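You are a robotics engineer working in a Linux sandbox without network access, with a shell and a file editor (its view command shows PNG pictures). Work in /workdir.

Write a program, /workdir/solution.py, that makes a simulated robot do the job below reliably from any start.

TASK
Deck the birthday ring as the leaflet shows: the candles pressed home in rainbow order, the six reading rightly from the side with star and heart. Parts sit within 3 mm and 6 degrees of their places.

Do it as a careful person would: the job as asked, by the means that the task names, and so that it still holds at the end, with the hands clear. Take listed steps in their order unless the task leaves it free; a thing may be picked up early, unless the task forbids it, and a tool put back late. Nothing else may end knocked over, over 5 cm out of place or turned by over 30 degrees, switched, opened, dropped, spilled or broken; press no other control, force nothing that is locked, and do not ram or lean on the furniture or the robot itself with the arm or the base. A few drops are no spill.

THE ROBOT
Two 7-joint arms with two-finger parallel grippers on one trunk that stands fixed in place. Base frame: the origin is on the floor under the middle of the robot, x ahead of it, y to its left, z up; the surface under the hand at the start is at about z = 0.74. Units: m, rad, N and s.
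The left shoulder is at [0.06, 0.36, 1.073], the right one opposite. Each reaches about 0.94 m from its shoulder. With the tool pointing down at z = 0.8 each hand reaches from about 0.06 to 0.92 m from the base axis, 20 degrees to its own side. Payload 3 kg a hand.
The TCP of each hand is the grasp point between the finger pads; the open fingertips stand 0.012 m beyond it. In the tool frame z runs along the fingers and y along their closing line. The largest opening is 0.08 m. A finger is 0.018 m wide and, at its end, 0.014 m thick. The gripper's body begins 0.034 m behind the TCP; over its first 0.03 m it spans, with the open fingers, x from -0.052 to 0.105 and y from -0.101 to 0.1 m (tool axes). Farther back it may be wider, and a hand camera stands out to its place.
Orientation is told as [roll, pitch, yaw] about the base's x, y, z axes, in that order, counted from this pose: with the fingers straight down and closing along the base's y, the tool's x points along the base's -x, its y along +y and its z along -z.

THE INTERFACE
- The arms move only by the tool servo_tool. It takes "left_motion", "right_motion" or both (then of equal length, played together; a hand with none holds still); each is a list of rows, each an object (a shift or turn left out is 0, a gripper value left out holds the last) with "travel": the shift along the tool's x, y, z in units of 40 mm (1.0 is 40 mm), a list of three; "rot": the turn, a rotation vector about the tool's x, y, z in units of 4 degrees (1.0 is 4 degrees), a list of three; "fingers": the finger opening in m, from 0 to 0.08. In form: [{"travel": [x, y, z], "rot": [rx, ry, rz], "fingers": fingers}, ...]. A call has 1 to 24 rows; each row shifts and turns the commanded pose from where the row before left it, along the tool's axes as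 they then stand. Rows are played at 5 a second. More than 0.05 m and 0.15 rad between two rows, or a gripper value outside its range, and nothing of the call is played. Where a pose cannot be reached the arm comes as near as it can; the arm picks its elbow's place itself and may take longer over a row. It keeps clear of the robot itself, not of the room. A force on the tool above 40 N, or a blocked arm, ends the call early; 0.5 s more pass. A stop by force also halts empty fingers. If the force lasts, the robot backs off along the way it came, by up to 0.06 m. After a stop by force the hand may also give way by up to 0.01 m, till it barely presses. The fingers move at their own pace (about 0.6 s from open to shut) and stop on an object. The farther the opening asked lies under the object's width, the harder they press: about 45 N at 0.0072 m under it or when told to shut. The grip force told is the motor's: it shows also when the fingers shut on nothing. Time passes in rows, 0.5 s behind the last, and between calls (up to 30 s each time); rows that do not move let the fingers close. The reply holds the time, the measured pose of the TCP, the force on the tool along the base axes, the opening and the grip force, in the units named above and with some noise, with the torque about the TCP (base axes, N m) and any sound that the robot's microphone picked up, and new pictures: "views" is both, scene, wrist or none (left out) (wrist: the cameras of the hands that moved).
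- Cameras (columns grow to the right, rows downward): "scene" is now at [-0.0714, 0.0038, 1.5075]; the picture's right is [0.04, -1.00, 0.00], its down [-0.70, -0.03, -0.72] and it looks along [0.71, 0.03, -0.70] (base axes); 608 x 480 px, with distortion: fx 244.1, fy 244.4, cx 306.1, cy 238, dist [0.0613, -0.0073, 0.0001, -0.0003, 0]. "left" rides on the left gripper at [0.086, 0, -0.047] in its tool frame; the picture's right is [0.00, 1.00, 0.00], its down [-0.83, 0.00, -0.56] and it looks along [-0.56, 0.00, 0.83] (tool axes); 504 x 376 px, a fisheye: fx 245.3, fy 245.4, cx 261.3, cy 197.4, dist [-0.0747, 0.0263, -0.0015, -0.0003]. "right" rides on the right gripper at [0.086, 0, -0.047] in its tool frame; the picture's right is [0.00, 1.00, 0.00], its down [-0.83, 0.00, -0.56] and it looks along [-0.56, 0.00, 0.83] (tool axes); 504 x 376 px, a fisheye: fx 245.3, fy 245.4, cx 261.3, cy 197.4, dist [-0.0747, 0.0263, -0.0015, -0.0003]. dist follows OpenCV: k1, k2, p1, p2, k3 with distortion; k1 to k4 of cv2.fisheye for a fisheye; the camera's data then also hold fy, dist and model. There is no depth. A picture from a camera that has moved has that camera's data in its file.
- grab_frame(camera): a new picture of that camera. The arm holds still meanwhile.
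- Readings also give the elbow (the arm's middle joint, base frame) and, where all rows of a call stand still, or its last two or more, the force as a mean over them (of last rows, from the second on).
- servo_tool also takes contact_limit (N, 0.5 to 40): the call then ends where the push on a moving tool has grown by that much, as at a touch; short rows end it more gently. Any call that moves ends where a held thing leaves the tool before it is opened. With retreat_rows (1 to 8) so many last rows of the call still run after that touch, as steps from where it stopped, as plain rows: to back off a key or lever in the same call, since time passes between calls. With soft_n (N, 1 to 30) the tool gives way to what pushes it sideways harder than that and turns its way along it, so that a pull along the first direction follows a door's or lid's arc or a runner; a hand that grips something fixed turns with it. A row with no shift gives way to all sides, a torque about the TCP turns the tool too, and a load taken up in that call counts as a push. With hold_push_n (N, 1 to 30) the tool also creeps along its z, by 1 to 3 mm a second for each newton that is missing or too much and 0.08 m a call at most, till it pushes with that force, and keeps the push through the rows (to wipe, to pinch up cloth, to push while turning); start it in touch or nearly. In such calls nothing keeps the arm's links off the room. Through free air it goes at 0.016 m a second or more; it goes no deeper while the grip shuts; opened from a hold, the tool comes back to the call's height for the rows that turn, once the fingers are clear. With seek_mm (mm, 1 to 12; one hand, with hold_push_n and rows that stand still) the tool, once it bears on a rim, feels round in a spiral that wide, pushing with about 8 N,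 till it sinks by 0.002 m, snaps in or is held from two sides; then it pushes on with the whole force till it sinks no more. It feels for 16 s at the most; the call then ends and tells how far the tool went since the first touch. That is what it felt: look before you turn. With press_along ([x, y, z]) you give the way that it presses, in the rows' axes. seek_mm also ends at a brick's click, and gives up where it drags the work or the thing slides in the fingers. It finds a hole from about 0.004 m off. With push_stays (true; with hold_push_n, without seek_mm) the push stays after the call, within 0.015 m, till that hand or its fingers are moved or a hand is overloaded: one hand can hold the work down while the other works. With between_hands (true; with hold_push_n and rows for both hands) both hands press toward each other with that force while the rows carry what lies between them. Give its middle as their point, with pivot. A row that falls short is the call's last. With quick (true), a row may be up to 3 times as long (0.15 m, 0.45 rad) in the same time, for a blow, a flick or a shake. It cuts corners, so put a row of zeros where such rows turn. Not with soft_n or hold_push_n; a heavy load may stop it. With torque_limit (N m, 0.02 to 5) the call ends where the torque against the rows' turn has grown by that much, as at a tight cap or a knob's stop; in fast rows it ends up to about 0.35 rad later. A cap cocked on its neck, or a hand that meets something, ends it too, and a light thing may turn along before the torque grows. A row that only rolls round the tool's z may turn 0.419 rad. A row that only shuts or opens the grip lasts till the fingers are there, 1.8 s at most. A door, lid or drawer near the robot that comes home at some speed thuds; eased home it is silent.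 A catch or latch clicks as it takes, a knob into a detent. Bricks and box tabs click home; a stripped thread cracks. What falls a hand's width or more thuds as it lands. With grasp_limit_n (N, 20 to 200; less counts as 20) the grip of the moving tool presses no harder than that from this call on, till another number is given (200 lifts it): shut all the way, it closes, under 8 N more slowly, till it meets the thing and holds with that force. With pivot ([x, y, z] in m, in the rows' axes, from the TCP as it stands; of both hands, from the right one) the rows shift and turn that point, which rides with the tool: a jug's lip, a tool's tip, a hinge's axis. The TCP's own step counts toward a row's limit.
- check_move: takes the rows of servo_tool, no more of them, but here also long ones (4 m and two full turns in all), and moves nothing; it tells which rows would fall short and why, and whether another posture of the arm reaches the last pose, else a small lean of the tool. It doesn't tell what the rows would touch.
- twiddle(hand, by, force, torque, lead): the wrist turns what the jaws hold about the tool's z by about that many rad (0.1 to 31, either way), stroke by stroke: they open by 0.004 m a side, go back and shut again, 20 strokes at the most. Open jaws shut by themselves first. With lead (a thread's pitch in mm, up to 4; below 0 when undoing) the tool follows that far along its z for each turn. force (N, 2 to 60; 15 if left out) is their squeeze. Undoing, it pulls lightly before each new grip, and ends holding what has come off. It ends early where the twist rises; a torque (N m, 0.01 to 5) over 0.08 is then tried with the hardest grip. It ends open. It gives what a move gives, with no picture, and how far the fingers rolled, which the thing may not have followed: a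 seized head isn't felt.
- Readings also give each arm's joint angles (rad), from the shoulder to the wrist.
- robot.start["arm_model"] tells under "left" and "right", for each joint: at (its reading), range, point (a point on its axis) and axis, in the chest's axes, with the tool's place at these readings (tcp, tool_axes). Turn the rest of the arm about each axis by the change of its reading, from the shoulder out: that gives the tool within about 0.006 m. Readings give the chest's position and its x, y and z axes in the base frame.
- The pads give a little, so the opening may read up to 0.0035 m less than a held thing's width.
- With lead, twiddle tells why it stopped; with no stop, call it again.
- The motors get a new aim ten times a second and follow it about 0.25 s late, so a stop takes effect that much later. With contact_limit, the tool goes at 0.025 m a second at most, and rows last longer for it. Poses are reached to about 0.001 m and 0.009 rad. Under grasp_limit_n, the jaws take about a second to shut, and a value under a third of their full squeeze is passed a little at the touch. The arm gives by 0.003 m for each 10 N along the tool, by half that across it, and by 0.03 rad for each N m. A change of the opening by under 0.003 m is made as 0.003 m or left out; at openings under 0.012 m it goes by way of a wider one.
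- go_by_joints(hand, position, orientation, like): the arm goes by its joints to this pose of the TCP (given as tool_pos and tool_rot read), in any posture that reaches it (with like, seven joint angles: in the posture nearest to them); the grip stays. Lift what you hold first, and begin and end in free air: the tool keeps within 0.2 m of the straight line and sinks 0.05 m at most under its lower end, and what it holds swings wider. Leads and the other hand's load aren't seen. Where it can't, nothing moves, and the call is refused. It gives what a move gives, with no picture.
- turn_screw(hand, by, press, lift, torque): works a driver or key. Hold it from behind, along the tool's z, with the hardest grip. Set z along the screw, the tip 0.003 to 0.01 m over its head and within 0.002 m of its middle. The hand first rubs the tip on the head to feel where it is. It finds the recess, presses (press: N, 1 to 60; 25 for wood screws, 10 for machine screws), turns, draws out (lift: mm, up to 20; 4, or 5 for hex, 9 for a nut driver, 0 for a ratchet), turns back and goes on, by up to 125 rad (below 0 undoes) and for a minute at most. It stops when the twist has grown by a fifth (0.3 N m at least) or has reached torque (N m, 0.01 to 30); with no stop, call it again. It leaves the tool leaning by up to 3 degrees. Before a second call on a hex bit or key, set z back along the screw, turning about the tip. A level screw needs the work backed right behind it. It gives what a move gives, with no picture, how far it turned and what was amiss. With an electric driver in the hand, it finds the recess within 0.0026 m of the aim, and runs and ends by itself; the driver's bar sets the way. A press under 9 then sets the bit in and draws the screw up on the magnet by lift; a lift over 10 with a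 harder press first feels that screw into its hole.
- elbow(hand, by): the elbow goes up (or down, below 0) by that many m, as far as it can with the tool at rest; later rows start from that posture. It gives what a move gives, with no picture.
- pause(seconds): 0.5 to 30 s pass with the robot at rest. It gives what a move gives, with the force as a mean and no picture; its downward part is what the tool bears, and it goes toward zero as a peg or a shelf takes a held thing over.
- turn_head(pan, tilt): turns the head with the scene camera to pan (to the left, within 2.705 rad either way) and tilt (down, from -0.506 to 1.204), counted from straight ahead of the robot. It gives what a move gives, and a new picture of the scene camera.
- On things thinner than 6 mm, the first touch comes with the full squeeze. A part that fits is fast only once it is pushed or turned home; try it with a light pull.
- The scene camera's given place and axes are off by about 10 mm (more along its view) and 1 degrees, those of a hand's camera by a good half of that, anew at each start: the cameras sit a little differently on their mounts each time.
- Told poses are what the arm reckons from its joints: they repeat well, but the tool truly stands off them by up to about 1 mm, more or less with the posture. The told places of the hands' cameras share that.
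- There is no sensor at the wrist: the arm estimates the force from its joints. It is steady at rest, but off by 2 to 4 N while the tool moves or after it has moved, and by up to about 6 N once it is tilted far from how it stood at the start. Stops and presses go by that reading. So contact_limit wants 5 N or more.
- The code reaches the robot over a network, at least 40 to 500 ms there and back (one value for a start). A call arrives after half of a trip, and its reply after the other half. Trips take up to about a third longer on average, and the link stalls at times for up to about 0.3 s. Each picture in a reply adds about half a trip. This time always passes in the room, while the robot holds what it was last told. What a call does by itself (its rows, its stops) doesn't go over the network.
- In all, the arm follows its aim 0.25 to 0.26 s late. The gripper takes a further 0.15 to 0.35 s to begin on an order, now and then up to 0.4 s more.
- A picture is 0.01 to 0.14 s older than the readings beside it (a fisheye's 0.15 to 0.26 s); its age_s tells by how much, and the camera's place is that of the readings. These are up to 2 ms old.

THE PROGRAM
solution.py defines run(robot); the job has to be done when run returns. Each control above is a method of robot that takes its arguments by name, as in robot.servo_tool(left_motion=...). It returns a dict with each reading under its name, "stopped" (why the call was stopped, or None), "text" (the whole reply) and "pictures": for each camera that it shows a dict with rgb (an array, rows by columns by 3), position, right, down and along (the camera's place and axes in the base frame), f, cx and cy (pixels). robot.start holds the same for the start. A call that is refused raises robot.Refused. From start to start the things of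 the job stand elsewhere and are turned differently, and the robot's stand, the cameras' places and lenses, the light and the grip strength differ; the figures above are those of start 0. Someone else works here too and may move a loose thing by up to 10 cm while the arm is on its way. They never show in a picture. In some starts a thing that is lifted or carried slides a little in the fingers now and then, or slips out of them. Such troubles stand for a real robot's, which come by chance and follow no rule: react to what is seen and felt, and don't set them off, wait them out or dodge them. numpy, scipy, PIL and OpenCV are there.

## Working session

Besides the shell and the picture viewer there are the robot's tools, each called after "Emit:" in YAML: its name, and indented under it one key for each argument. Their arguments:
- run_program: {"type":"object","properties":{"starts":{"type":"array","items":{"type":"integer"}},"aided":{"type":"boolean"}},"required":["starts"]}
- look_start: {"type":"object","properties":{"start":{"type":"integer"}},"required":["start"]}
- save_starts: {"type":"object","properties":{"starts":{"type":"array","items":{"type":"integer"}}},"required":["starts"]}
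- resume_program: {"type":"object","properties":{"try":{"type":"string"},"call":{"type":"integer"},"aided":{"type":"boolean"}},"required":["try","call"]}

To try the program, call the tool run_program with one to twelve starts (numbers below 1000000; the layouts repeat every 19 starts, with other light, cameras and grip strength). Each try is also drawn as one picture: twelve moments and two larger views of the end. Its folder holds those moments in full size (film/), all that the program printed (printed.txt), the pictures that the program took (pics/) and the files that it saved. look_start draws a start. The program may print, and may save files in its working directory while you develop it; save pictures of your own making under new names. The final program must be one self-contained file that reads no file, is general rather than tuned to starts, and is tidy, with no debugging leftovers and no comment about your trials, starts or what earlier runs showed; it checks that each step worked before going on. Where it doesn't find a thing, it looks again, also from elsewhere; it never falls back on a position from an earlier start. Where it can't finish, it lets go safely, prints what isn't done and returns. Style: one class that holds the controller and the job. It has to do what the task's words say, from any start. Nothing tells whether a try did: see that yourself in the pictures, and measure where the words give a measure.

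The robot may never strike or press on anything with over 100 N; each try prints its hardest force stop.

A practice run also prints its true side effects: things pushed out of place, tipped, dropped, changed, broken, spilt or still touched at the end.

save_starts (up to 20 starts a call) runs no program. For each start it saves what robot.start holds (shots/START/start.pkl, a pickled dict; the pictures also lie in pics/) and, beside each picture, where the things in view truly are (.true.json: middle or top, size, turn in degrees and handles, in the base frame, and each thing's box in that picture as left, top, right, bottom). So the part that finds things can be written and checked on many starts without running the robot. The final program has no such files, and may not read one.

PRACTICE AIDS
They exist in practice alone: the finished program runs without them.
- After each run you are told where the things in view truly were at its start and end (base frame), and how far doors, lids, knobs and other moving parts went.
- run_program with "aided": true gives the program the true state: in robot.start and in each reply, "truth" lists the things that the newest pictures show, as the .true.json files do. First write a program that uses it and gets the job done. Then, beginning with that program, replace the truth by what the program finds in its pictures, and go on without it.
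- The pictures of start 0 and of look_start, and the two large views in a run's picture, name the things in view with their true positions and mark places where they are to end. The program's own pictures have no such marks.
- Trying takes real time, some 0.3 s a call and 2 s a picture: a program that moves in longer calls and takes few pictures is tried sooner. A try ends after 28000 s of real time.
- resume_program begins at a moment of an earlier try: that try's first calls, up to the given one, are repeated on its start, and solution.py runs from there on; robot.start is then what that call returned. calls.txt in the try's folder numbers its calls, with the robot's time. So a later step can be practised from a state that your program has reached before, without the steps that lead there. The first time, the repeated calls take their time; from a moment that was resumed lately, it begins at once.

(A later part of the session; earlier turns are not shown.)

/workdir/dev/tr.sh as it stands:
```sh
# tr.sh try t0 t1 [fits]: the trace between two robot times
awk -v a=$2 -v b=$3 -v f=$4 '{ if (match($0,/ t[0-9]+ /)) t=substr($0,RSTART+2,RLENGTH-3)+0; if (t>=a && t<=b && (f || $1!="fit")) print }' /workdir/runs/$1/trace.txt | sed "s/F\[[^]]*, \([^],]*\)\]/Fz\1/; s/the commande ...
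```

```bash
cd /workdir && W=150 sh dev/tr.sh 022_start17 1000 1250 f | head -120
```

```text
 ~14 l <613.5 104.3 960.1 y67.6 l0.2> Fz-0.2 w0.0312 t1000 
 pick star -> True
 SET_DOWN star <307.5 92.5 744.0 y-135.0 l90.0> 0.08
 ~20 l <345.6 54.7 793.9 y169.4 l0.5> Fz-0.7 w0.0312 t1004 
 LOWER 
 ~3 l <343.9 56.3 774.6 y169.3 l0.3> Fz0.3 w0.0312 t1006 
 ~1 l <344.9 55.7 773.8 y168.8 l0.4> Fz-0.2 w0.0312 t1007 
 ~1 l <344.4 55.9 773.8 y169.1 l0.3> Fz-0.1 w0.0312 t1008 
 ~10 l <344.0 56.2 755.8 y169.1 l0.2> Fz1.1 w0.0312 t1010 c8 
 lower -> True
 ~3 l <344.1 56.2 755.9 y169.1 l0.2> Fz1.3 w0.0800 t1012 
 ~9 l <344.1 55.5 876.4 y169.1 l0.3> Fz-0.2 w0.0800 t1015 
 set_down star -> None
transfer star -> False
FIND [star] [[0.307, 0.093, 0.744],[0.344, 0.056, 0.876]]
 ~6 l <268.5 96.9 960.4 y172.8 l0.1> Fz-0.2 w0.0800 t1017 
 ~1 l <268.5 97.3 960.4 y172.8 l0.2> Fz-0.6 w0.0800 t1018 pic132 
 ~12 l <305.1 131.9 960.8 y92.8 l0.1> Fz-0.1 w0.0800 t1021 
 ~1 l <305.3 132.1 960.8 y93.0 l0.1> Fz-0.1 w0.0800 t1022 pic133 
 fit ring <601.0 -65.5 766.8 y-105.3 l0.1> met 0.66
 fit ring <600.6 -63.6 766.5 y-0.0 l0.4> met 0.28
 fit ring <600.3 -65.0 767.3 y-105.4 l0.2> met 0.65
 fit star <304.8 73.5 750.0 y53.7 l0.0> met 0.12
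 fit star <304.4 74.7 750.0 y52.1 l2.5> met 0.14
 ~6 l <321.9 55.1 960.4 y62.9 l11.8> Fz-1.7 w0.0800 t1024 
 ~1 l <321.8 55.4 960.2 y63.0 l11.7> Fz-1.9 w0.0800 t1025 pic134 
 ~15 l <256.2 140.5 960.2 y120.7 l14.6> Fz0.1 w0.0800 t1029 ['left hand out of reach, approached as far as the arm can: row 13 (row 13: joint 2, 4 at 
 ~3 l <256.3 140.1 961.0 y121.2 l14.6> Fz-0.5 w0.0800 t1030 ['left hand out of reach, approached as far as the arm can: row 1 (row 1: joint 2, 4 at it
 ~3 l <257.0 139.9 961.2 y121.7 l14.6> Fz-0.8 w0.0800 t1031 ['left hand out of reach, approached as far as the arm can: row 1 (row 1: joint 2, 4 at it
 ~3 l <256.8 140.0 961.3 y121.7 l14.6> Fz-0.6 w0.0800 t1032 ['left hand out of reach, approached as far as the arm can: row 1 (row 1: joint 2, 4 at it
 ~3 l <256.7 140.0 962.2 y122.2 l14.6> Fz-0.6 w0.0800 t1032 ['left hand out of reach, approached as far as the arm can: row 1 (row 1: joint 2, 4 at it
 ~1 l <256.7 140.1 962.2 y122.2 l14.6> Fz-0.6 w0.0800 t1033 pic135 
 ~16 l <337.4 68.5 959.7 y-158.8 l11.5> Fz0.4 w0.0800 t1037 
 ~1 l <337.4 68.7 959.7 y-158.9 l11.5> Fz0.2 w0.0800 t1038 pic136 
 fit star <331.8 71.6 750.0 y143.1 l0.0> met 0.08
 fit star <332.0 71.0 750.0 y143.8 l1.0> met 0.09
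 fit star <373.1 48.9 733.9 y-101.2 l76.3> met 0.41
 fit star <374.9 49.0 744.0 y-100.8 l90.0> met 0.41
 fit star <337.8 17.2 734.8 y-173.5 l73.6> met 0.40
 fit star <337.8 14.0 744.0 y-172.8 l90.0> met 0.36
 fit star <337.7 17.2 734.7 y-173.5 l73.6> met 0.41
 fit star <337.9 14.0 744.0 y-172.7 l90.0> met 0.35
 fit star <337.9 17.4 734.4 y6.3 l73.1> met 0.40
 fit star <338.0 14.1 744.0 y7.4 l90.0> met 0.35
 note star loose 1.07 <374.9 49.0 744.0 y-100.8 l90.0> axis [-0.982, 0.188, 0.0]
find -> True
plan heart -> plan( inf )
plan star -> plan(right star 5.6 <-0.0 12.7 52.0 y90.0 l45.0>)
TRANSFER star plan(right star 5.6 <-0.0 12.7 52.0 y90.0 l45.0>)
 PICK star plan(right star 5.6 <-0.0 12.7 52.0 y90.0 l45.0>)
 ~14 l <361.5 559.0 1058.8 y-163.1 l0.1> Fz0.5 w0.0800 t1050 
 ~37 r <325.3 57.6 876.9 y-10.7 l45.0> Fz-1.0 w0.0760 t1059 
 ~1 r <325.2 57.9 876.6 y-10.7 l44.8> Fz-1.3 w0.0760 t1060 pic137 
 fit star <374.4 49.5 746.3 y-100.8 l91.0> met 0.36
 fit star <374.5 48.8 744.0 y-101.4 l90.0> met 0.36
 note star 1.04 <374.5 48.8 744.0 y-101.4 l90.0> axis [-0.98, 0.197, -0.0]
 ~1 r <323.5 59.1 880.1 y-11.2 l45.3> Fz-0.8 w0.0760 t1061 
 ~25 r <323.6 58.8 762.8 y-11.4 l44.7> Fz0.4 w0.0760 t1067 c8 stopped in row 24 (right hand): the force on the tool changed by as much as was asked; t
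 ~3 r <323.6 58.8 762.8 y-11.5 l44.7> Fz0.1 w0.0760 t1068 
 ~8 r <323.5 59.9 880.1 y-11.5 l44.6> Fz-1.9 w0.0760 t1070 
 pick star -> False
transfer star -> False
FIND [star] [[0.374, 0.049, 0.744],[0.324, 0.06, 0.88]]
 ~32 r <335.1 40.7 960.0 y-168.1 l0.5> Fz0.4 w0.0800 t1079 
 ~1 r <335.1 40.6 959.9 y-168.0 l0.5> Fz0.5 w0.0800 t1080 pic138 
 ~13 r <376.7 9.3 959.8 y-87.2 l0.4> Fz0.7 w0.0800 t1083 
 ~1 r <376.6 9.1 959.8 y-87.5 l0.3> Fz0.7 w0.0800 t1084 pic139 
 fit ring <599.7 -62.5 765.7 y-105.0 l0.1> met 0.80
 fit star <325.4 -10.1 749.9 y117.4 l0.0> met 0.10
 fit star <324.6 -9.7 749.9 y117.9 l2.2> met 0.12
 ~7 r <332.0 -9.0 960.1 y-60.0 l11.5> Fz-0.1 w0.0800 t1086 
 ~1 r <331.7 -8.9 960.0 y-60.1 l11.5> Fz0.4 w0.0800 t1087 pic140 
 ~15 r <258.4 -114.1 961.5 y-129.0 l19.6> Fz-0.3 w0.0800 t1091 
 ~1 r <258.2 -113.8 961.4 y-128.9 l19.5> Fz-0.2 w0.0800 t1092 pic141 
 ~15 r <344.7 -21.6 959.9 y162.6 l11.3> Fz0.4 w0.0800 t1096 
 ~1 r <344.7 -21.8 959.9 y162.7 l11.2> Fz0.3 w0.0800 t1097 pic142 
 fit star <331.1 -21.3 750.0 y109.4 l0.0> met 0.08
 fit star <330.8 -21.5 750.0 y109.6 l0.5> met 0.08
 fit star <308.0 11.9 745.2 y44.6 l89.7> met 0.63
 fit star <308.2 12.3 744.0 y44.9 l90.0> met 0.64
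 fit star <308.1 12.2 744.2 y-135.5 l89.5> met 0.64
 fit star <308.1 12.3 744.0 y-135.0 l90.0> met 0.64
 fit star <308.1 12.2 744.3 y44.5 l89.7> met 0.64
 fit star <308.2 12.3 744.0 y45.0 l90.0> met 0.64
 fit star <308.2 12.4 744.5 y-135.6 l90.2> met 0.60
 fit star <308.1 12.2 744.0 y-135.1 l90.0> met 0.64
 note star loose 1.48 <308.2 12.3 744.0 y45.0 l90.0> axis [0.707, -0.707, -0.0]
find -> True
plan heart -> plan( inf )
plan star -> plan(left star 5.2 <0.0 12.7 52.0 y90.0 l45.0>)
TRANSFER star plan(left star 5.2 <0.0 12.7 52.0 y90.0 l45.0>)
 PICK star plan(left star 5.2 <0.0 12.7 52.0 y90.0 l45.0>)
 ~15 r <358.6 -560.4 1059.3 y162.6 l0.6> Fz0.5 w0.0800 t1109 
 ~19 l <344.2 -24.1 879.0 y135.1 l44.9> Fz-1.2 w0.0758 t1115 
 ~1 l <344.2 -24.2 879.0 y135.1 l44.9> Fz-1.1 w0.0758 t1116 pic143 
 fit star <308.0 11.7 745.7 y45.0 l90.5> met 0.53
 fit star <308.7 12.3 744.0 y44.6 l90.0> met 0.51
 note star 1.33 <308.7 12.3 744.0 y44.6 l90.0> axis [0.702, -0.713, -0.0]
 ~1 l <345.1 -24.6 880.3 y134.6 l44.9> Fz-0.9 w0.0758 t1117 
 ~25 l <345.4 -24.1 756.5 y134.6 l44.9> Fz-1.5 w0.0758 t1124 c8 
 ~3 l <345.4 -24.1 756.4 y134.6 l44.9> Fz-1.5 w0.0494 t1126 {'grasp_limit_n': 20} 
 ~1 l <345.4 -24.1 756.4 y134.6 l44.9> Fz-1.4 w0.0494 t1127 pic144 
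 fit star <310.2 11.7 751.0 y44.6 l90.0> met 0.64
 ~14 l <345.1 -24.3 960.1 y134.6 l44.9> Fz-1.3 w0.0494 t1130 
 ~1 l <344.9 -24.5 960.0 y134.6 l44.9> Fz-1.3 w0.0494 t1131 pic145 
 fit star <309.8 11.6 954.0 y44.6 l90.0> met 0.75
 fit star <309.9 11.5 953.3 y44.6 l90.0> met 0.73
 fit star <310.1 11.3 952.4 y44.6 l90.0> met 0.66
 fit star <310.0 10.9 951.1 y44.7 l90.0> met 0.51
 fit star <309.9 11.1 947.6 y44.6 l90.0> met 0.23
 fit star <309.9 11.1 944.8 y44.5 l89.9> met 0.23
 fit star <309.8 11.0 942.7 y44.6 l89.9> met 0.20
 fit star <309.9 10.9 940.7 y44.5 l89.9> met 0.19
 fit star <309.8 10.9 938.6 y44.6 l89.9> met 0.23
 fit star <309.8 10.8 936.6 y44.6 l89.9> met 0.27
 fit star <309.8 10.8 934.5 y44.5 l89.9> met 0.26
 fit star <309.8 10.8 932.5 y44.5 l89.9> met 0.25
 fit star <309.7 10.7 930.6 y44.5 l89.9> met 0.24
 fit star <309.8 10.8 928.6 y44.5 l89.9> met 0.23
 fit star <309.6 10.7 926.6 y44.5 l89.9> met 0.22
```

```bash
cd /workdir && W=150 sh dev/tr.sh 022_start17 1130 1300 | head -90; tail -30 runs/022_start17/printed.txt
```

```text
 ~14 l <345.1 -24.3 960.1 y134.6 l44.9> Fz-1.3 w0.0494 t1130 
 ~1 l <344.9 -24.5 960.0 y134.6 l44.9> Fz-1.3 w0.0494 t1131 pic145 
 held <31.4 0.4 39.8 y90.0 l45.1> moved 0.0007246
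 pick star -> True
 APPROACH star plan(left star 5.2 <0.0 12.7 52.0 y90.0 l45.0>)
 ~18 l <512.7 -5.4 959.4 y165.0 l44.6> Fz0.7 w0.0494 t1136 
 ~1 l <512.5 -5.4 959.6 y165.0 l44.6> Fz0.7 w0.0494 t1137 pic146 
 held <31.4 0.4 39.8 y90.0 l45.1> moved None
 aim star -> None
 ~2 l <512.4 -4.5 960.6 y164.9 l45.1> Fz0.8 w0.0494 t1138 
 ~1 l <512.5 -4.4 960.4 y164.9 l45.1> Fz0.7 w0.0494 t1139 pic147 
 held <31.4 0.4 39.8 y90.0 l45.1> moved None
 aim star -> None
 ~1 l <511.5 -5.0 959.4 y165.4 l45.2> Fz0.5 w0.0494 t1140 
 ~1 l <511.6 -5.0 959.4 y165.4 l45.2> Fz0.5 w0.0494 t1141 pic148 
 held <31.4 0.4 39.8 y90.0 l45.1> moved None
 aim star -> None
 ~2 l <512.3 -4.4 960.3 y164.9 l45.1> Fz0.6 w0.0494 t1143 
 ~1 l <512.0 -4.6 960.3 y164.9 l45.1> Fz0.5 w0.0494 t1144 pic149 
 held <31.4 0.4 39.8 y90.0 l45.1> moved None
 aim star -> None
 approach star -> False
 APPROACH star plan(left star 5.2 <0.0 12.7 52.0 y90.0 l45.0>)
 ~1 l <512.0 -4.6 960.3 y164.9 l45.1> Fz0.5 w0.0494 t1145 
 ~1 l <512.0 -4.6 960.3 y164.9 l45.1> Fz0.6 w0.0494 t1146 pic150 
 held <31.4 0.4 39.8 y90.0 l45.1> moved None
 aim star -> None
 ~1 l <511.7 -5.2 959.0 y164.8 l45.1> Fz0.4 w0.0494 t1147 
 ~1 l <511.8 -5.5 959.3 y164.8 l45.2> Fz0.4 w0.0494 t1148 pic151 
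 held <31.4 0.4 39.8 y90.0 l45.1> moved None
 aim star -> None
 ~2 l <512.1 -4.5 959.8 y165.3 l45.1> Fz0.2 w0.0494 t1149 
 ~1 l <512.1 -4.5 959.8 y165.3 l45.2> Fz0.3 w0.0494 t1150 pic152 
 held <31.4 0.4 39.8 y90.0 l45.1> moved None
 aim star -> None
 ~2 l <512.1 -4.5 959.8 y165.3 l45.2> Fz0.2 w0.0494 t1152 
 ~1 l <512.1 -4.5 959.8 y165.3 l45.2> Fz0.2 w0.0494 t1153 pic153 
 held <31.4 0.4 39.8 y90.0 l45.1> moved None
 aim star -> None
 approach star -> False
 SET_DOWN star <310.2 11.7 751.0 y44.6 l90.0> 0.076
 ~24 l <345.2 -23.5 799.6 y134.8 l45.2> Fz-1.4 w0.0494 t1158 
 LOWER 
 ~3 l <345.1 -24.3 777.9 y134.4 l44.9> Fz-0.9 w0.0494 t1160 
 ~10 l <345.6 -24.7 759.4 y134.4 l44.9> Fz-1.5 w0.0494 t1162 c8 
 lower -> True
 ~3 l <345.5 -24.6 759.3 y134.4 l44.9> Fz-1.4 w0.0764 t1164 
 ~9 l <345.9 -23.9 879.5 y134.4 l44.9> Fz-1.9 w0.0764 t1167 
 set_down star -> None
 ~11 l <568.1 -38.5 960.4 y142.1 l0.2> Fz-0.8 w0.0800 t1170 
 ~1 l <568.0 -38.4 960.4 y142.1 l0.2> Fz-0.3 w0.0800 t1171 pic154 
transfer star -> False
FIND [star] [[0.31, 0.012, 0.751],[0.568, -0.038, 0.96]]
 ~8 l <272.3 22.1 960.1 y165.9 l0.3> Fz-0.8 w0.0800 t1173 
 ~1 l <272.3 21.8 960.4 y165.7 l0.1> Fz-1.0 w0.0800 t1174 pic155 
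 ~12 l <313.0 50.6 959.8 y85.5 l0.2> Fz-1.1 w0.0800 t1177 
 ~1 l <313.0 50.7 959.8 y85.7 l0.2> Fz-1.1 w0.0800 t1178 pic156 
 ~7 l <331.7 -23.1 960.1 y57.8 l11.8> Fz-0.9 w0.0800 t1180 
 ~1 l <331.6 -22.5 959.9 y57.9 l11.7> Fz-1.1 w0.0800 t1181 pic157 
 ~16 l <260.5 87.7 960.5 y126.5 l19.9> Fz1.3 w0.0800 t1186 
 ~1 l <260.7 87.6 960.5 y126.4 l19.8> Fz0.8 w0.0800 t1187 pic158 
 ~15 l <346.0 -12.6 960.1 y-165.1 l11.6> Fz1.5 w0.0800 t1190 
 ~1 l <345.9 -12.6 960.1 y-165.2 l11.6> Fz1.6 w0.0800 t1191 pic159 
 note star loose 1.07 <384.5 -29.7 744.0 y80.4 l90.0> axis [-0.986, 0.167, 0.0]
find -> True
plan heart -> plan( inf )
plan star -> plan(right star 6.4 <-0.0 -12.7 52.0 y-90.0 l50.0>)
TRANSFER star plan(right star 6.4 <-0.0 -12.7 52.0 y-90.0 l50.0>)
 PICK star plan(right star 6.4 <-0.0 -12.7 52.0 y-90.0 l50.0>)
 ~15 l <358.4 559.7 1060.9 y-162.7 l0.1> Fz-2.4 w0.0800 t1204 
 ~37 r <331.6 -21.2 879.3 y-9.5 l40.2> Fz-1.0 w0.0760 t1212 
 ~1 r <331.6 -21.0 879.2 y-9.5 l40.1> Fz-1.1 w0.0760 t1213 pic160 
 note star 1.06 <384.1 -29.8 744.0 y80.1 l90.0> axis [-0.985, 0.173, -0.0]
 ~1 r <332.8 -20.8 879.1 y-9.5 l40.1> Fz-1.6 w0.0760 t1214 
 ~25 r <332.6 -20.4 758.7 y-10.0 l40.2> Fz-0.3 w0.0760 t1221 c8 
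 ~1 r <332.5 -21.0 756.6 y-10.0 l39.7> Fz-0.5 w0.0760 t1222 
 ~3 r <332.5 -21.1 756.7 y-10.0 l39.7> Fz-0.5 w0.0494 t1224 {'grasp_limit_n': 20} 
 ~1 r <332.5 -21.1 756.7 y-10.0 l39.7> Fz-0.6 w0.0494 t1225 pic161 
 ~14 r <332.5 -21.4 960.6 y-10.0 l39.6> Fz-1.0 w0.0494 t1228 
 ~1 r <332.6 -21.5 960.3 y-10.0 l39.6> Fz-0.9 w0.0494 t1229 pic162 
 held <36.3 -0.6 38.8 y-90.6 l50.7> moved 0.0008362
 pick star -> True
 APPROACH star plan(right star 6.4 <-0.0 -12.7 52.0 y-90.0 l50.0>)
 ~41 r <514.0 -5.5 961.5 y163.4 l50.8> Fz-1.5 w0.0494 t1239 
 ~1 r <513.8 -5.5 961.3 y163.5 l50.8> Fz-1.6 w0.0494 t1240 pic163 
 held <36.1 -0.7 38.5 y-90.6 l50.5> moved 0.0004044
 aim star -> <511.4 -5.3 822.6 y163.9 l50.5>
 ~4 r <511.7 -4.4 852.1 y163.9 l50.5> Fz-1.6 w0.0494 t1242 
 ~6 r <510.8 -5.2 823.2 y163.9 l50.4> Fz-1.4 w0.0494 t1244 c8 
 approach star -> True
! transfer six t88
! transfer six t151
! transfer green t257
! transfer green t321
! transfer yellow t422
! transfer blue t499
! transfer blue t563
! transfer purple t703
! transfer purple t764
! transfer heart t898
! transfer star t947
! transfer star t1015
! transfer star t1070
! approach star t1144
! approach star t1153
! transfer star t1171
! lower  t1245
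! lower  t1252
! transfer star t1280
! approach star t1350
! approach star t1359
! transfer star t1380
! lower  t1450
! lower  t1458
! transfer star t1489
! approach star t1562
! approach star t1571
! transfer star t1600
Not at its place: heart, star.
cpu 206 s
```

```bash
cd /workdir && cat dev/show.py; python3 dev/show.py 022_start17 144 145 146 147 148 149
```

```text
"""show.py try n1 n2 ...: hand pictures with the believed poses, and the truth near the hand."""
exec(open('/workdir/dev/lib.py').read())
L=pickle.load(open(f'runs/{sys.argv[1]}/log.pkl','rb')); ims=[]
for n in map(int,sys.argv[2:]):
    e=L[n]; v=make_view(e['reply']['pictures'][e['hand']],np.zeros(6) if e['mount'] is None else e['mount'])
    ims.append(v.rgb)
    d=RingDecker(SimpleNamespace(start=e['reply'])); d.hand=e['hand']
    print(n,'t%.0f'%e['reply']['clock'],[(t['name'][-6:],t['centre'],t['yaw'],t['tilt']) for t in e['reply'].get('truth',[]) if np.linalg.norm(np.array(t['centre'])-d.tool[:3,3])<0.17 and (t['name'][-6:]!='candle' or t['tilt']>3)])
save('v/a.png',grid(ims,min(3,len(ims))))
144 t1127 [('n star', [0.334, -0.014, 0.744], -135.0, 90)]
145 t1131 [('n star', [0.334, -0.014, 0.947], -135.0, 90)]
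146 t1137 [('n star', [0.523, -0.009, 0.944], -105.0, 0)]
147 t1139 [('n star', [0.524, -0.008, 0.945], -105.0, 0)]
148 t1141 [('n star', [0.522, -0.009, 0.944], -105.0, 1)]
149 t1144 [('n star', [0.523, -0.008, 0.945], -105.0, 0)]
```

View /workdir/v/a.png

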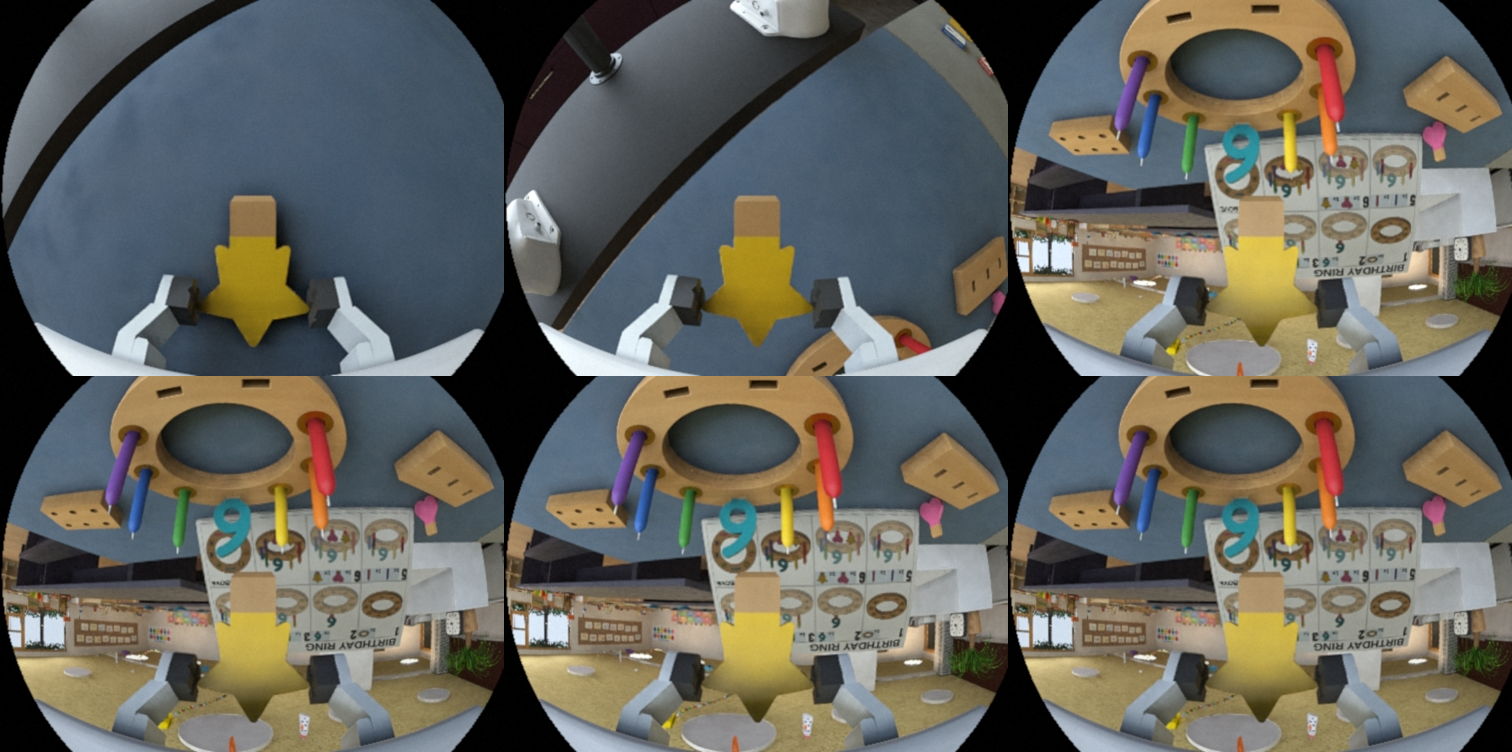

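```bash
cd /workdir && W=190 sh dev/tr.sh 022_start13 165 560 | grep -v '^ *~.*pic\|^ *~[0-9]* . <[^>]*> Fz[-0-9.]* w[0-9.]* t[0-9]* *$' | head -110
```

```text
 held <-0.1 0.7 71.5 y150.0 l0.2> moved None
 SET_DOWN green <676.6 -310.4 749.8 y-0.2 l0.1> 0.032
 set_down green -> None
 pick green -> False
transfer green -> False
FIND [green] [[0.677, -0.31, 0.75],[0.671, -0.308, 0.876]]
 note red 1.61 <670.1 -260.9 750.1 y0.0 l0.1> axis 
 note orange 1.39 <615.6 -317.2 749.8 y0.0 l0.1> axis 
 note yellow 1.34 <604.6 -217.8 750.2 y0.0 l0.1> axis 
 note blue 1.29 <610.0 -267.1 750.0 y0.0 l0.1> axis 
 note purple 1.51 <664.4 -211.2 750.0 y-0.0 l0.1> axis 
 note green loose 1.61 <854.2 -124.0 747.5 y136.7 l90.0> axis [0.724, -0.69, -0.0]
find -> True
plan green -> plan(right None 12.3 <-9.3 -0.0 18.0 y-57.2 l73.6>)
plan yellow -> plan(left yellow 0.5 <0.0 0.0 72.0 y135.0 l10.0>)
TRANSFER green plan(right None 12.3 <-9.3 -0.0 18.0 y-57.2 l73.6>)
 PICK green plan(right None 12.3 <-9.3 -0.0 18.0 y-57.2 l73.6>)
 note green 1.69 <854.2 -124.0 747.5 y136.5 l90.0> axis [0.725, -0.688, -0.0]
 ~25 r <868.7 -135.3 766.9 y171.0 l20.2> Fz0.9 w0.0490 t225 c8 stopped in row 24 (right hand): the force on the tool changed by as much as was asked; the commanded pose now lies on the row's
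 pick green -> False
transfer green -> False
FIND [green] [[0.854, -0.124, 0.747],[0.868, -0.135, 0.879]]
 note green loose 1.61 <854.3 -124.0 747.5 y136.6 l90.0> axis [0.724, -0.69, -0.0]
find -> True
plan green -> plan(right None 12.6 <-9.3 -0.0 18.0 y122.8 l73.6>)
plan yellow -> plan(left yellow 0.5 <0.0 0.0 72.0 y135.0 l10.0>)
TRANSFER green plan(right None 12.6 <-9.3 -0.0 18.0 y122.8 l73.6>)
 PICK green plan(right None 12.6 <-9.3 -0.0 18.0 y122.8 l73.6>)
 note green 1.72 <854.5 -124.7 747.5 y136.6 l90.0> axis [0.726, -0.687, -0.0]
 ~25 r <868.2 -137.1 762.2 y-8.9 l20.3> Fz9.4 w0.0486 t282 c8 
 pick green -> False
transfer green -> False
FIND [green] [[0.855, -0.125, 0.748],[0.867, -0.137, 0.876]]
 note green loose 1.68 <854.0 -123.8 747.5 y136.5 l90.0> axis [0.722, -0.692, -0.0]
find -> True
plan green -> plan(right None 13.2 <-9.3 -0.0 18.0 y-57.2 l73.6>)
plan yellow -> plan(left yellow 0.5 <0.0 0.0 72.0 y135.0 l10.0>)
TRANSFER green plan(right None 13.2 <-9.3 -0.0 18.0 y-57.2 l73.6>)
 PICK green plan(right None 13.2 <-9.3 -0.0 18.0 y-57.2 l73.6>)
 note green 1.71 <854.4 -123.9 747.5 y136.5 l90.0> axis [0.724, -0.689, -0.0]
 ~25 r <867.9 -136.2 761.8 y170.4 l20.4> Fz8.2 w0.0486 t340 c8 
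 pick green -> False
transfer green -> False
FIND [green] [[0.854, -0.124, 0.747],[0.868, -0.136, 0.877]]
 note green loose 1.58 <854.4 -124.1 747.5 y136.8 l90.0> axis [0.724, -0.69, -0.0]
find -> True
plan green -> plan(right None 13.6 <-9.3 -0.0 18.0 y122.8 l73.6>)
plan yellow -> plan(left yellow 0.5 <0.0 0.0 72.0 y135.0 l10.0>)
TRANSFER green plan(right None 13.6 <-9.3 -0.0 18.0 y122.8 l73.6>)
 PICK green plan(right None 13.6 <-9.3 -0.0 18.0 y122.8 l73.6>)
 note green 1.66 <854.9 -124.9 747.5 y136.5 l90.0> axis [0.726, -0.688, -0.0]
 ~25 r <868.7 -136.1 761.0 y-9.2 l20.3> Fz9.6 w0.0486 t399 c8 
 pick green -> False
transfer green -> False
FIND [green] [[0.855, -0.125, 0.748],[0.867, -0.135, 0.878]]
 note green loose 1.65 <854.2 -124.3 747.5 y136.9 l90.0> axis [0.726, -0.687, -0.0]
find -> True
plan green -> plan(right None 13.6 <-10.2 -0.0 18.0 y141.1 l61.7>)
plan yellow -> plan(left yellow 0.5 <0.0 0.0 72.0 y135.0 l10.0>)
TRANSFER green plan(right None 13.6 <-10.2 -0.0 18.0 y141.1 l61.7>)
 PICK green plan(right None 13.6 <-10.2 -0.0 18.0 y141.1 l61.7>)
 note green 1.73 <854.7 -124.7 747.5 y136.6 l90.0> axis [0.726, -0.687, -0.0]
 ~25 r <868.3 -136.9 761.5 y-9.4 l35.0> Fz4.9 w0.0486 t466 c8 
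 ~3 r <867.8 -137.9 756.6 y-8.4 l34.8> Fz9.4 w0.0140 t472 {'grasp_limit_n': 200} 
 pick green -> True
 SET_DOWN green <416.0 60.0 747.5 y180.0 l90.0> 0.04894
 LOWER 
 ~10 r <397.2 60.7 759.5 y-145.6 l35.2> Fz-0.5 w0.0140 t487 c8 
 lower -> True
 set_down green -> None
transfer green -> False
FIND [green] [[0.416, 0.06, 0.747],[0.397, 0.06, 0.879]]
 note green loose 1.74 <412.9 72.6 747.5 y-144.6 l90.0> axis [-0.815, -0.579, 0.0]
find -> True
plan green -> plan(left green 5.4 <-10.2 0.0 72.0 y-180.0 l45.0>)
plan yellow -> plan(left yellow 0.5 <0.0 0.0 72.0 y135.0 l10.0>)
TRANSFER green plan(left green 5.4 <-10.2 0.0 72.0 y-180.0 l45.0>)
 PICK green plan(left green 5.4 <-10.2 0.0 72.0 y-180.0 l45.0>)
 note green 1.79 <412.8 72.2 747.5 y-144.6 l90.0> axis [-0.816, -0.579, 0.0]
 ~25 l <355.1 31.3 757.7 y35.1 l45.2> Fz-0.4 w0.0318 t548 c8 
 ~3 l <354.5 30.5 757.5 y35.5 l44.9> Fz-0.5 w0.0000 t551 {'grasp_limit_n': 200} 
 pick green -> False
transfer green -> False
FIND [green] [[0.413, 0.072, 0.747],[0.354, 0.032, 0.879]]
```

```bash
cd /workdir && W=190 sh dev/tr.sh 022_start13 1290 1500 | grep -v '^ *~.*pic' | head -110
```

```text
 ~1 l <680.6 295.1 859.6 y141.6 l2.5> Fz-2.3 w0.0080 t1290 
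 INJECT star
 ~3 l <680.5 294.8 859.5 y141.6 l2.5> Fz-2.2 w0.0399 t1292 
 ~3 l <680.5 294.8 859.5 y141.6 l2.5> Fz-2.2 w0.0000 t1295 
 held <-0.3 0.1 55.8 y0.0 l0.2> moved None
 SET_DOWN star <685.6 293.6 750.8 y140.7 l0.4> 0.032
 ~3 l <680.5 294.9 859.5 y141.6 l2.5> Fz-2.2 w0.0318 t1299 
 ~2 l <680.2 294.4 877.4 y141.6 l2.5> Fz-2.0 w0.0318 t1300 
 set_down star -> None
 pick star -> False
transfer star -> False
FIND [star] [[0.686, 0.294, 0.751],[0.68, 0.294, 0.877]]
 ~14 l <652.2 270.3 960.0 y-145.5 l0.2> Fz-0.1 w0.0801 t1304 
 ~13 l <658.0 322.6 960.7 y133.5 l0.3> Fz0.3 w0.0801 t1309 
 ~6 l <731.2 300.1 959.8 y106.9 l11.5> Fz-0.4 w0.0801 t1312 
 ~16 l <601.3 319.7 959.8 y175.5 l20.2> Fz-1.1 w0.0801 t1318 
 ~16 l <732.8 319.3 960.9 y-115.1 l11.4> Fz-0.9 w0.0801 t1324 
 note star loose 1.48 <687.2 295.8 771.0 y107.1 l90.0> axis [0.956, 0.295, -0.0]
find -> True
plan star -> plan(left None 12.6 <-0.0 9.1 52.0 y98.2 l90.0>)
TRANSFER star plan(left None 12.6 <-0.0 9.1 52.0 y98.2 l90.0>)
 PICK star plan(left None 12.6 <-0.0 9.1 52.0 y98.2 l90.0>)
 ~12 l <737.2 311.3 875.9 y-162.9 l0.3> Fz0.1 w0.0759 t1338 
 note star 1.39 <687.2 295.6 771.0 y107.4 l90.0> axis [0.954, 0.299, -0.0]
 ~20 l <737.3 311.0 780.1 y-162.8 l0.3> Fz0.0 w0.0759 t1345 c8 
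 ~3 l <737.4 311.1 780.1 y-162.8 l0.3> Fz2.2 w0.0493 t1347 {'grasp_limit_n': 20} 
 ~12 l <739.0 311.4 959.3 y-162.9 l0.1> Fz0.4 w0.0493 t1351 
 pick star -> True
 SET_DOWN star <337.5 92.5 744.0 y45.0 l90.0> 0.076
 ~18 l <374.0 54.5 793.7 y134.9 l0.5> Fz-0.2 w0.0493 t1356 
 LOWER 
 ~2 l <374.8 56.1 774.7 y134.9 l0.5> Fz-1.7 w0.0493 t1357 
 ~1 l <374.5 54.5 773.7 y134.4 l0.3> Fz-2.3 w0.0493 t1358 
 ~1 l <374.3 54.3 774.8 y134.9 l0.3> Fz-2.3 w0.0493 t1359 
 ~1 l <374.9 55.5 773.7 y134.9 l0.4> Fz-1.4 w0.0493 t1360 
 ~10 l <374.7 56.0 755.9 y134.9 l0.4> Fz-1.0 w0.0493 t1363 c8 
 lower -> True
 ~3 l <374.7 56.1 755.9 y134.9 l0.4> Fz-0.9 w0.0756 t1365 
 ~9 l <374.4 56.2 876.4 y134.9 l0.4> Fz-1.7 w0.0756 t1368 
 set_down star -> None
transfer star -> False
FIND [star] [[0.337, 0.093, 0.744],[0.374, 0.056, 0.876]]
 ~10 l <296.8 95.7 960.1 y176.3 l0.5> Fz-2.0 w0.0794 t1371 
 ~12 l <334.1 132.0 959.7 y95.6 l0.4> Fz-0.7 w0.0794 t1376 
 ~7 l <360.0 59.8 960.2 y67.3 l11.7> Fz-0.8 w0.0794 t1380 
 ~15 l <280.6 147.3 959.6 y129.8 l17.3> Fz-0.5 w0.0794 t1385 ['left hand out of reach, approached as far as the arm can: row 14 (row 14: joint 2, 4 at its end (1 is at the shoulder)']
 ~2 l <280.4 147.2 959.7 y130.3 l17.2> Fz-0.6 w0.0794 t1386 ['left hand out of reach, approached as far as the arm can: row 1 (row 1: joint 2, 4 at its end (1 is at the shoulder)']
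 ~2 l <281.4 147.2 959.8 y130.8 l17.2> Fz-0.1 w0.0794 t1388 ['left hand out of reach, approached as far as the arm can: row 1 (row 1: joint 2, 4 at its end (1 is at the shoulder)']
 ~2 l <281.3 147.2 960.7 y130.8 l17.2> Fz-0.4 w0.0794 t1389 ['left hand out of reach, approached as far as the arm can: row 1 (row 1: joint 2, 4 at its end (1 is at the shoulder)']
 ~2 l <281.3 147.2 960.7 y131.3 l17.2> Fz0.1 w0.0794 t1390 ['left hand out of reach, approached as far as the arm can: row 1 (row 1: joint 2, 4 at its end (1 is at the shoulder)']
 ~15 l <373.1 72.4 960.2 y-154.6 l11.4> Fz0.4 w0.0794 t1395 
 note star loose 1.10 <411.7 55.7 744.0 y-99.1 l90.0> axis [-0.987, 0.159, -0.0]
find -> True
plan star -> plan(right None 10.0 <-0.0 12.7 52.0 y90.0 l45.0>)
TRANSFER star plan(right None 10.0 <-0.0 12.7 52.0 y90.0 l45.0>)
 PICK star plan(right None 10.0 <-0.0 12.7 52.0 y90.0 l45.0>)
 ~13 l <360.6 560.8 1059.2 y-162.9 l0.5> Fz-2.9 w0.0794 t1409 
 ~37 r <359.9 64.5 879.4 y-9.3 l44.8> Fz0.6 w0.0759 t1418 
 note star 1.07 <412.1 55.5 745.2 y-99.3 l89.4> axis [-0.987, 0.16, 0.01]
 ~1 r <360.5 62.8 883.2 y-12.7 l44.9> Fz-0.5 w0.0759 t1421 
 ~25 r <361.9 63.5 758.2 y-12.5 l45.0> Fz4.2 w0.0759 t1428 c8 
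 ~1 r <361.8 63.5 758.5 y-12.4 l44.2> Fz4.7 w0.0759 t1429 
 ~1 r <360.8 63.3 758.6 y-13.0 l44.6> Fz3.2 w0.0759 t1430 
 ~3 r <359.4 62.4 758.0 y-13.1 l44.4> Fz4.1 w0.0497 t1434 {'grasp_limit_n': 20} 
 ~14 r <358.7 62.9 958.8 y-13.2 l44.3> Fz-1.4 w0.0497 t1438 
 held <34.8 -0.7 43.6 y89.7 l45.2> moved 0.0013
 pick star -> True
 SET_DOWN star <685.6 295.0 751.0 y140.2 l0.1> 0.076
 ~35 r <681.2 290.5 932.9 y-130.1 l45.4> Fz0.5 w0.0252 t1449 stopped in row 9 (right hand): the held thing left the tool; ['heard: thud, thud']
 LOWER 
 ~11 r <680.9 290.5 828.2 y-130.1 l45.5> Fz-0.2 w0.0000 t1452 
 ~1 r <681.6 289.8 826.9 y-130.3 l45.0> Fz-0.4 w0.0000 t1454 
 ~1 r <681.3 290.2 827.3 y-130.1 l45.5> Fz-0.2 w0.0000 t1455 
 ~10 r <681.7 290.4 808.9 y-130.2 l45.4> Fz0.0 w0.0000 t1458 c8 
 lower -> False
 ~3 r <681.6 290.5 809.1 y-130.1 l45.5> Fz0.0 w0.0756 t1460 
 ~7 r <681.4 290.5 912.5 y-130.2 l45.4> Fz0.1 w0.0756 t1462 
 set_down star -> None
transfer star -> False
FIND [star] [[0.686, 0.295, 0.751],[0.681, 0.29, 0.912]]
 ~25 r <359.7 -559.8 1062.6 y162.6 l0.1> Fz0.2 w0.0794 t1470 
 ~11 l <652.3 272.4 958.6 y-145.6 l0.3> Fz-0.6 w0.0794 t1473 
 ~13 l <658.1 324.2 959.8 y133.7 l0.2> Fz-1.9 w0.0794 t1478 
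 ~11 l <763.2 72.8 960.3 y-160.2 l0.2> Fz-0.5 w0.0794 t1483 
 ~12 l <781.6 121.9 960.4 y119.8 l0.1> Fz-0.7 w0.0794 t1488 
 ~6 l <754.6 88.7 960.0 y90.3 l11.5> Fz-0.8 w0.0794 t1492 
 ~15 l <691.1 121.0 960.4 y159.6 l20.0> Fz2.0 w0.0794 t1497 
```

```bash
cd /workdir && W=190 sh dev/tr.sh 022_start13 205 290 | grep -v plan | head -60; grep -m3 mount runs/022_start13/trace.txt
```

```text
 ~15 r <867.1 -135.4 878.6 y171.0 l19.8> Fz0.3 w0.0490 t217 
 ~1 r <867.0 -135.5 878.7 y171.0 l19.7> Fz0.4 w0.0490 t218 pic33 
 note green 1.69 <854.2 -124.0 747.5 y136.5 l90.0> axis [0.725, -0.688, -0.0]
 ~25 r <868.7 -135.3 766.9 y171.0 l20.2> Fz0.9 w0.0490 t225 c8 stopped in row 24 (right hand): the force on the tool changed by as much as was asked; the commanded pose now lies on the row's
 ~3 r <868.7 -136.2 766.8 y171.0 l20.1> Fz0.6 w0.0490 t226 
 ~8 r <868.3 -135.3 879.3 y171.0 l20.1> Fz-0.4 w0.0490 t229 
 pick green -> False
transfer green -> False
FIND [green] [[0.854, -0.124, 0.747],[0.868, -0.135, 0.879]]
 ~9 r <788.9 -116.1 960.4 y156.3 l0.2> Fz-0.8 w0.0801 t232 
 ~1 r <789.0 -116.3 959.9 y156.4 l0.1> Fz-1.2 w0.0801 t233 pic34 
 ~13 r <803.6 -165.3 959.5 y-123.2 l0.4> Fz-1.1 w0.0801 t237 
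 ~1 r <803.5 -165.6 959.8 y-123.5 l0.4> Fz-0.8 w0.0801 t238 pic35 
 ~7 r <788.1 -170.6 960.3 y-97.0 l11.2> Fz-1.4 w0.0801 t241 
 ~1 r <788.0 -170.8 960.1 y-97.2 l11.1> Fz-1.5 w0.0801 t242 pic36 
 ~15 r <759.3 -187.3 960.8 y-166.1 l20.0> Fz-0.5 w0.0801 t246 
 ~1 r <759.8 -187.1 960.7 y-165.9 l20.0> Fz0.0 w0.0801 t247 pic37 
 ~15 r <792.3 -187.3 960.0 y124.9 l11.5> Fz-0.8 w0.0801 t251 
 ~1 r <792.0 -187.4 959.7 y124.9 l11.5> Fz-0.9 w0.0801 t253 pic38 
 note green loose 1.61 <854.3 -124.0 747.5 y136.6 l90.0> axis [0.724, -0.69, -0.0]
find -> True
 ~44 r <868.1 -136.2 879.1 y-9.6 l20.3> Fz0.4 w0.0490 t273 
 ~1 r <867.7 -136.2 878.7 y-9.6 l20.2> Fz0.1 w0.0490 t274 pic39 
 note green 1.72 <854.5 -124.7 747.5 y136.6 l90.0> axis [0.726, -0.687, -0.0]
 ~25 r <868.2 -137.1 762.2 y-8.9 l20.3> Fz9.4 w0.0486 t282 c8 
 ~1 r <867.4 -136.8 762.4 y-8.9 l20.0> Fz3.7 w0.0490 t283 
 ~3 r <867.4 -136.7 762.4 y-8.9 l20.0> Fz3.8 w0.0490 t284 
 ~8 r <867.1 -136.8 876.1 y-8.7 l19.7> Fz-0.3 w0.0490 t287 
 pick green -> False
transfer green -> False
FIND [green] [[0.855, -0.125, 0.748],[0.867, -0.137, 0.876]]
   mount errors [0.1426,0.1722,0.1718,0.1919]
mount [1.489, 3.8, -3.713, -5.248, -1.899, 5.998] ring <649.6 3.0 766.0 y-96.4 l0.0> leaflet <863.0 92.0 0.0 y4.0 l0.0>
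    mount errors [0.1281,0.1847,0.1021,0.1068]
```

```bash
cd /workdir && python3 dev/show.py 022_start13 33 34 35 37 38 39
```

```text
33 t218 [('candle', [0.889, -0.158, 0.748], -134.0, 90)]
34 t233 []
35 t238 []
37 t247 []
38 t253 []
39 t274 [('candle', [0.889, -0.158, 0.748], -134.0, 90)]
```

View /workdir/v/a.png

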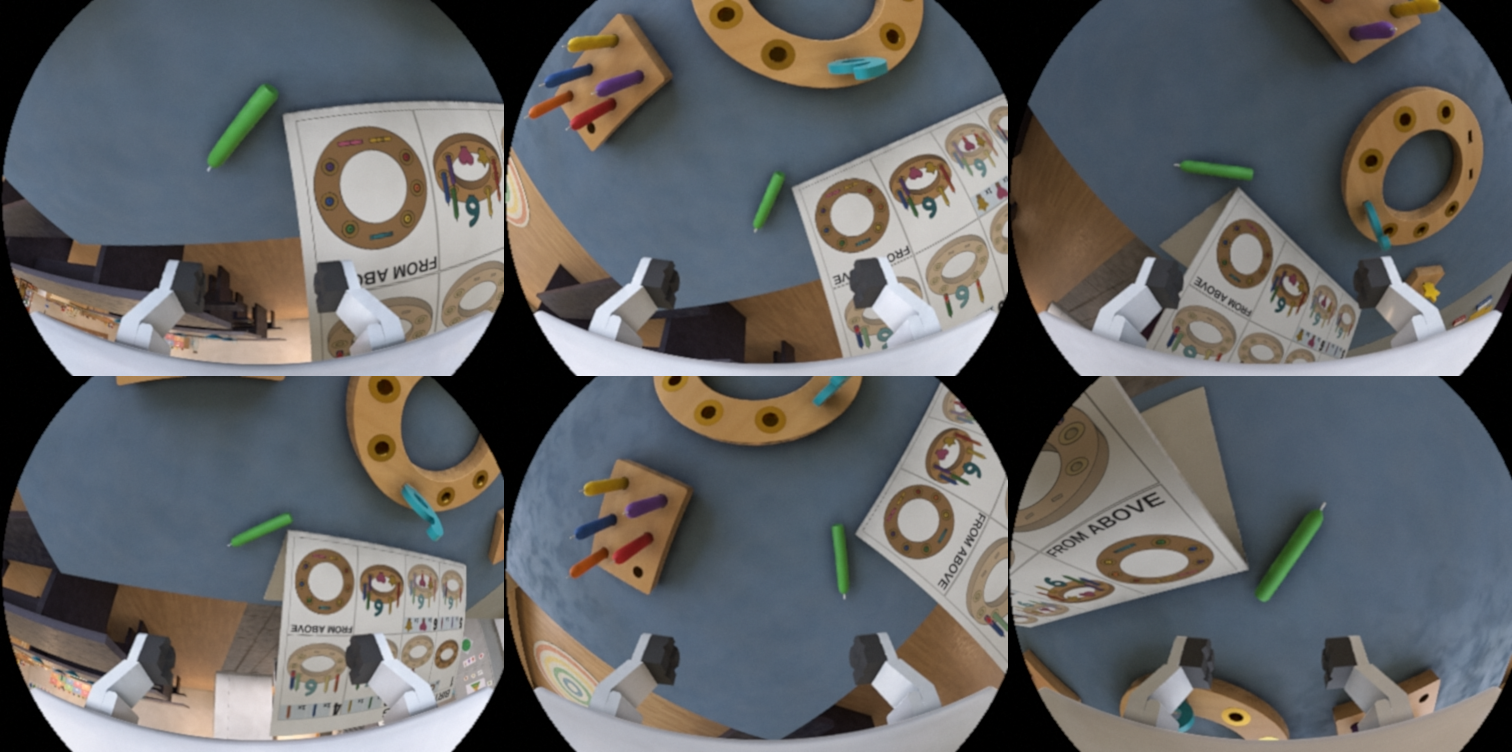

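```bash
cd /workdir && cat dev/edit.py dev/lib.py && cat /tmp/loose.py
```

```text
def sub(f,a,b,n=1):
    s=open(f).read(); assert s.count(a)>=1,(f,a); assert n==0 or s.count(a)==n,(f,a,s.count(a)); open(f,'w').write(s.replace(a,b))
def between(f,a,b,new):
    s=open(f).read(); i=s.index(a); j=s.index(b,i) if b else len(s); open(f,'w').write(s[:i]+new+s[j:])
P1,P2,P3,P4,P5=['/workdir/dev/'+n for n in('p1_const.py','p2_geom.py','p3_vision.py','p4_arm.py','p5_job.py')]
D='/workdir/dev/debug.py'
import glob,pickle,sys,time,json
for f in sorted(glob.glob('/workdir/dev/p[1-5]_*.py')): exec(compile(open(f).read(),f,'exec'))
np.set_printoptions(suppress=True,precision=2,linewidth=200)
def save(n,im): cv2.imwrite(n,cv2.cvtColor(np.ascontiguousarray(np.clip(im,0,255).astype(np.uint8)),cv2.COLOR_RGB2BGR))
def grid(ims,n):
    ims=list(ims)
    while len(ims)%n: ims.append(np.zeros_like(ims[0]))
    return np.vstack([np.hstack(ims[i:i+n]) for i in range(0,len(ims),n)])
def things(truth):
    out={}; cs=[t for t in truth if t['name']=='birthday candle']
    if len(cs)==6: out.update(zip(CANDLES,cs))
    for t in truth:
        k={'birthday ring':'ring','number six':'six','wooden star':'star','wooden heart':'heart','candle block':'block','figure holder':'holder','leaflet':'leaflet'}.get(t['name'])
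        if k: out[k]=t
    return out
def wrapd(a): return (a+180)%360-180
def draw(view,items,k=2):
    im=cv2.resize(view.rgb,None,fx=k,fy=k,interpolation=cv2.INTER_CUBIC).clip(0,255).astype(np.uint8)
    for name,shape,pose in items:
        P=ring_edges_in(view,pose)[0] if name=='ring' else part_edges(view,shape,pose)[0]
        if len(P):
            for u in project(view,carry(pose,P)): cv2.circle(im,tuple(np.round((u+.5)*k-.5).astype(int).tolist()),0 if k<2 else 1,(255,255,255),-1)
    return im
def loadpic(png):
    p=json.load(open(png[:-4]+'.json')); p['rgb']=cv2.imread(png)[...,::-1].copy(); return p
def standing(name):
    n=1 if name in CANDLES else 24 if name=='six' else 12
    return [pose_at([0,0,FOOT],np.radians(15*i)) for i in range(n)]
def drawleaf(im,v,p,k):
    s=np.hypot(*LEAFLET[1:]); t=np.linspace(0,1,20); h=LEAFLET[0]
    P=leaflet_face(np.r_[(2*t-1)*h,(2*t-1)*h,t*0+h,t*0-h],np.r_[t*0,t*0+s,t*s,t*s])
    for u in project(v,carry(p,P)): cv2.circle(im,tuple(np.round((u+.5)*k-.5).astype(int).tolist()),1,(255,0,0),-1)
    return im
sys.path.insert(0,'/workdir/dev'); from layouts import layout
exec(open('/workdir/dev/lib.py').read())
cases=[('021_start13','heart',(75,76)),('021_start13','heart',(78,79)),('021_start13','heart',(80,81)),('021_start13','heart',(83,84)),('021_start13','heart',(89,90)),('021_start16','six',(15,16)),('021_start12','blue',(39,40)),('021_start12','blue',(52,53)),('021_start15','orange',(79,80)),('021_start15','orange',(118,119)),('020_start14','six',(15,16)),('021_start12','star',(-2,-1)),('021_start17','yellow',(-2,-1)),('021_start16','six',(-2,-1))]
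ims=[]
for r,name,ns in cases:
    L=pickle.load(open(f'runs/{r}/log.pkl','rb')); es=[L[n] for n in ns]
    others={k:p for k,p in es[0]['parts'].items() if (k in CANDLES)!=(name in CANDLES)}
    V=[without(make_view(e['reply']['pictures'][e['hand']],e['mount']),others) for e in es]
    t=time.time(); sp=colour_spots(V,name); t1=time.time()
    st=search_standing(V,name,standing_postures(name))
    if not sp: print(r,name,'no spot'); continue
    s=search_loose(V,name,sp[0]); p=s.pose
    print(r[4:],name,len(sp),np.round(sp[0]*1000),'stand %.2f'%st.score,'loose %.2f'%s.score,np.round(carry(p,middle_of(name))*1000),'axis',p[:3,2],'y',p[:3,1],'wick %.2f %.2f'%(wick_shows(V,p),wick_shows(V,p@twist([0,0,.093,np.pi,0,0]))),'%.1f %.1f s'%(t1-t,time.time()-t1))
    for v in V:
        u=project(v,carry(p,middle_of(name))); im=draw(v,[(name,FREE_SHAPES[name],p)],2); x,y=np.clip((2*u).astype(int)-110,0,[1008-220,752-220]); ims.append(im[y:y+220,x:x+220])
save('v/a.png',grid(ims,7*1+1))
```

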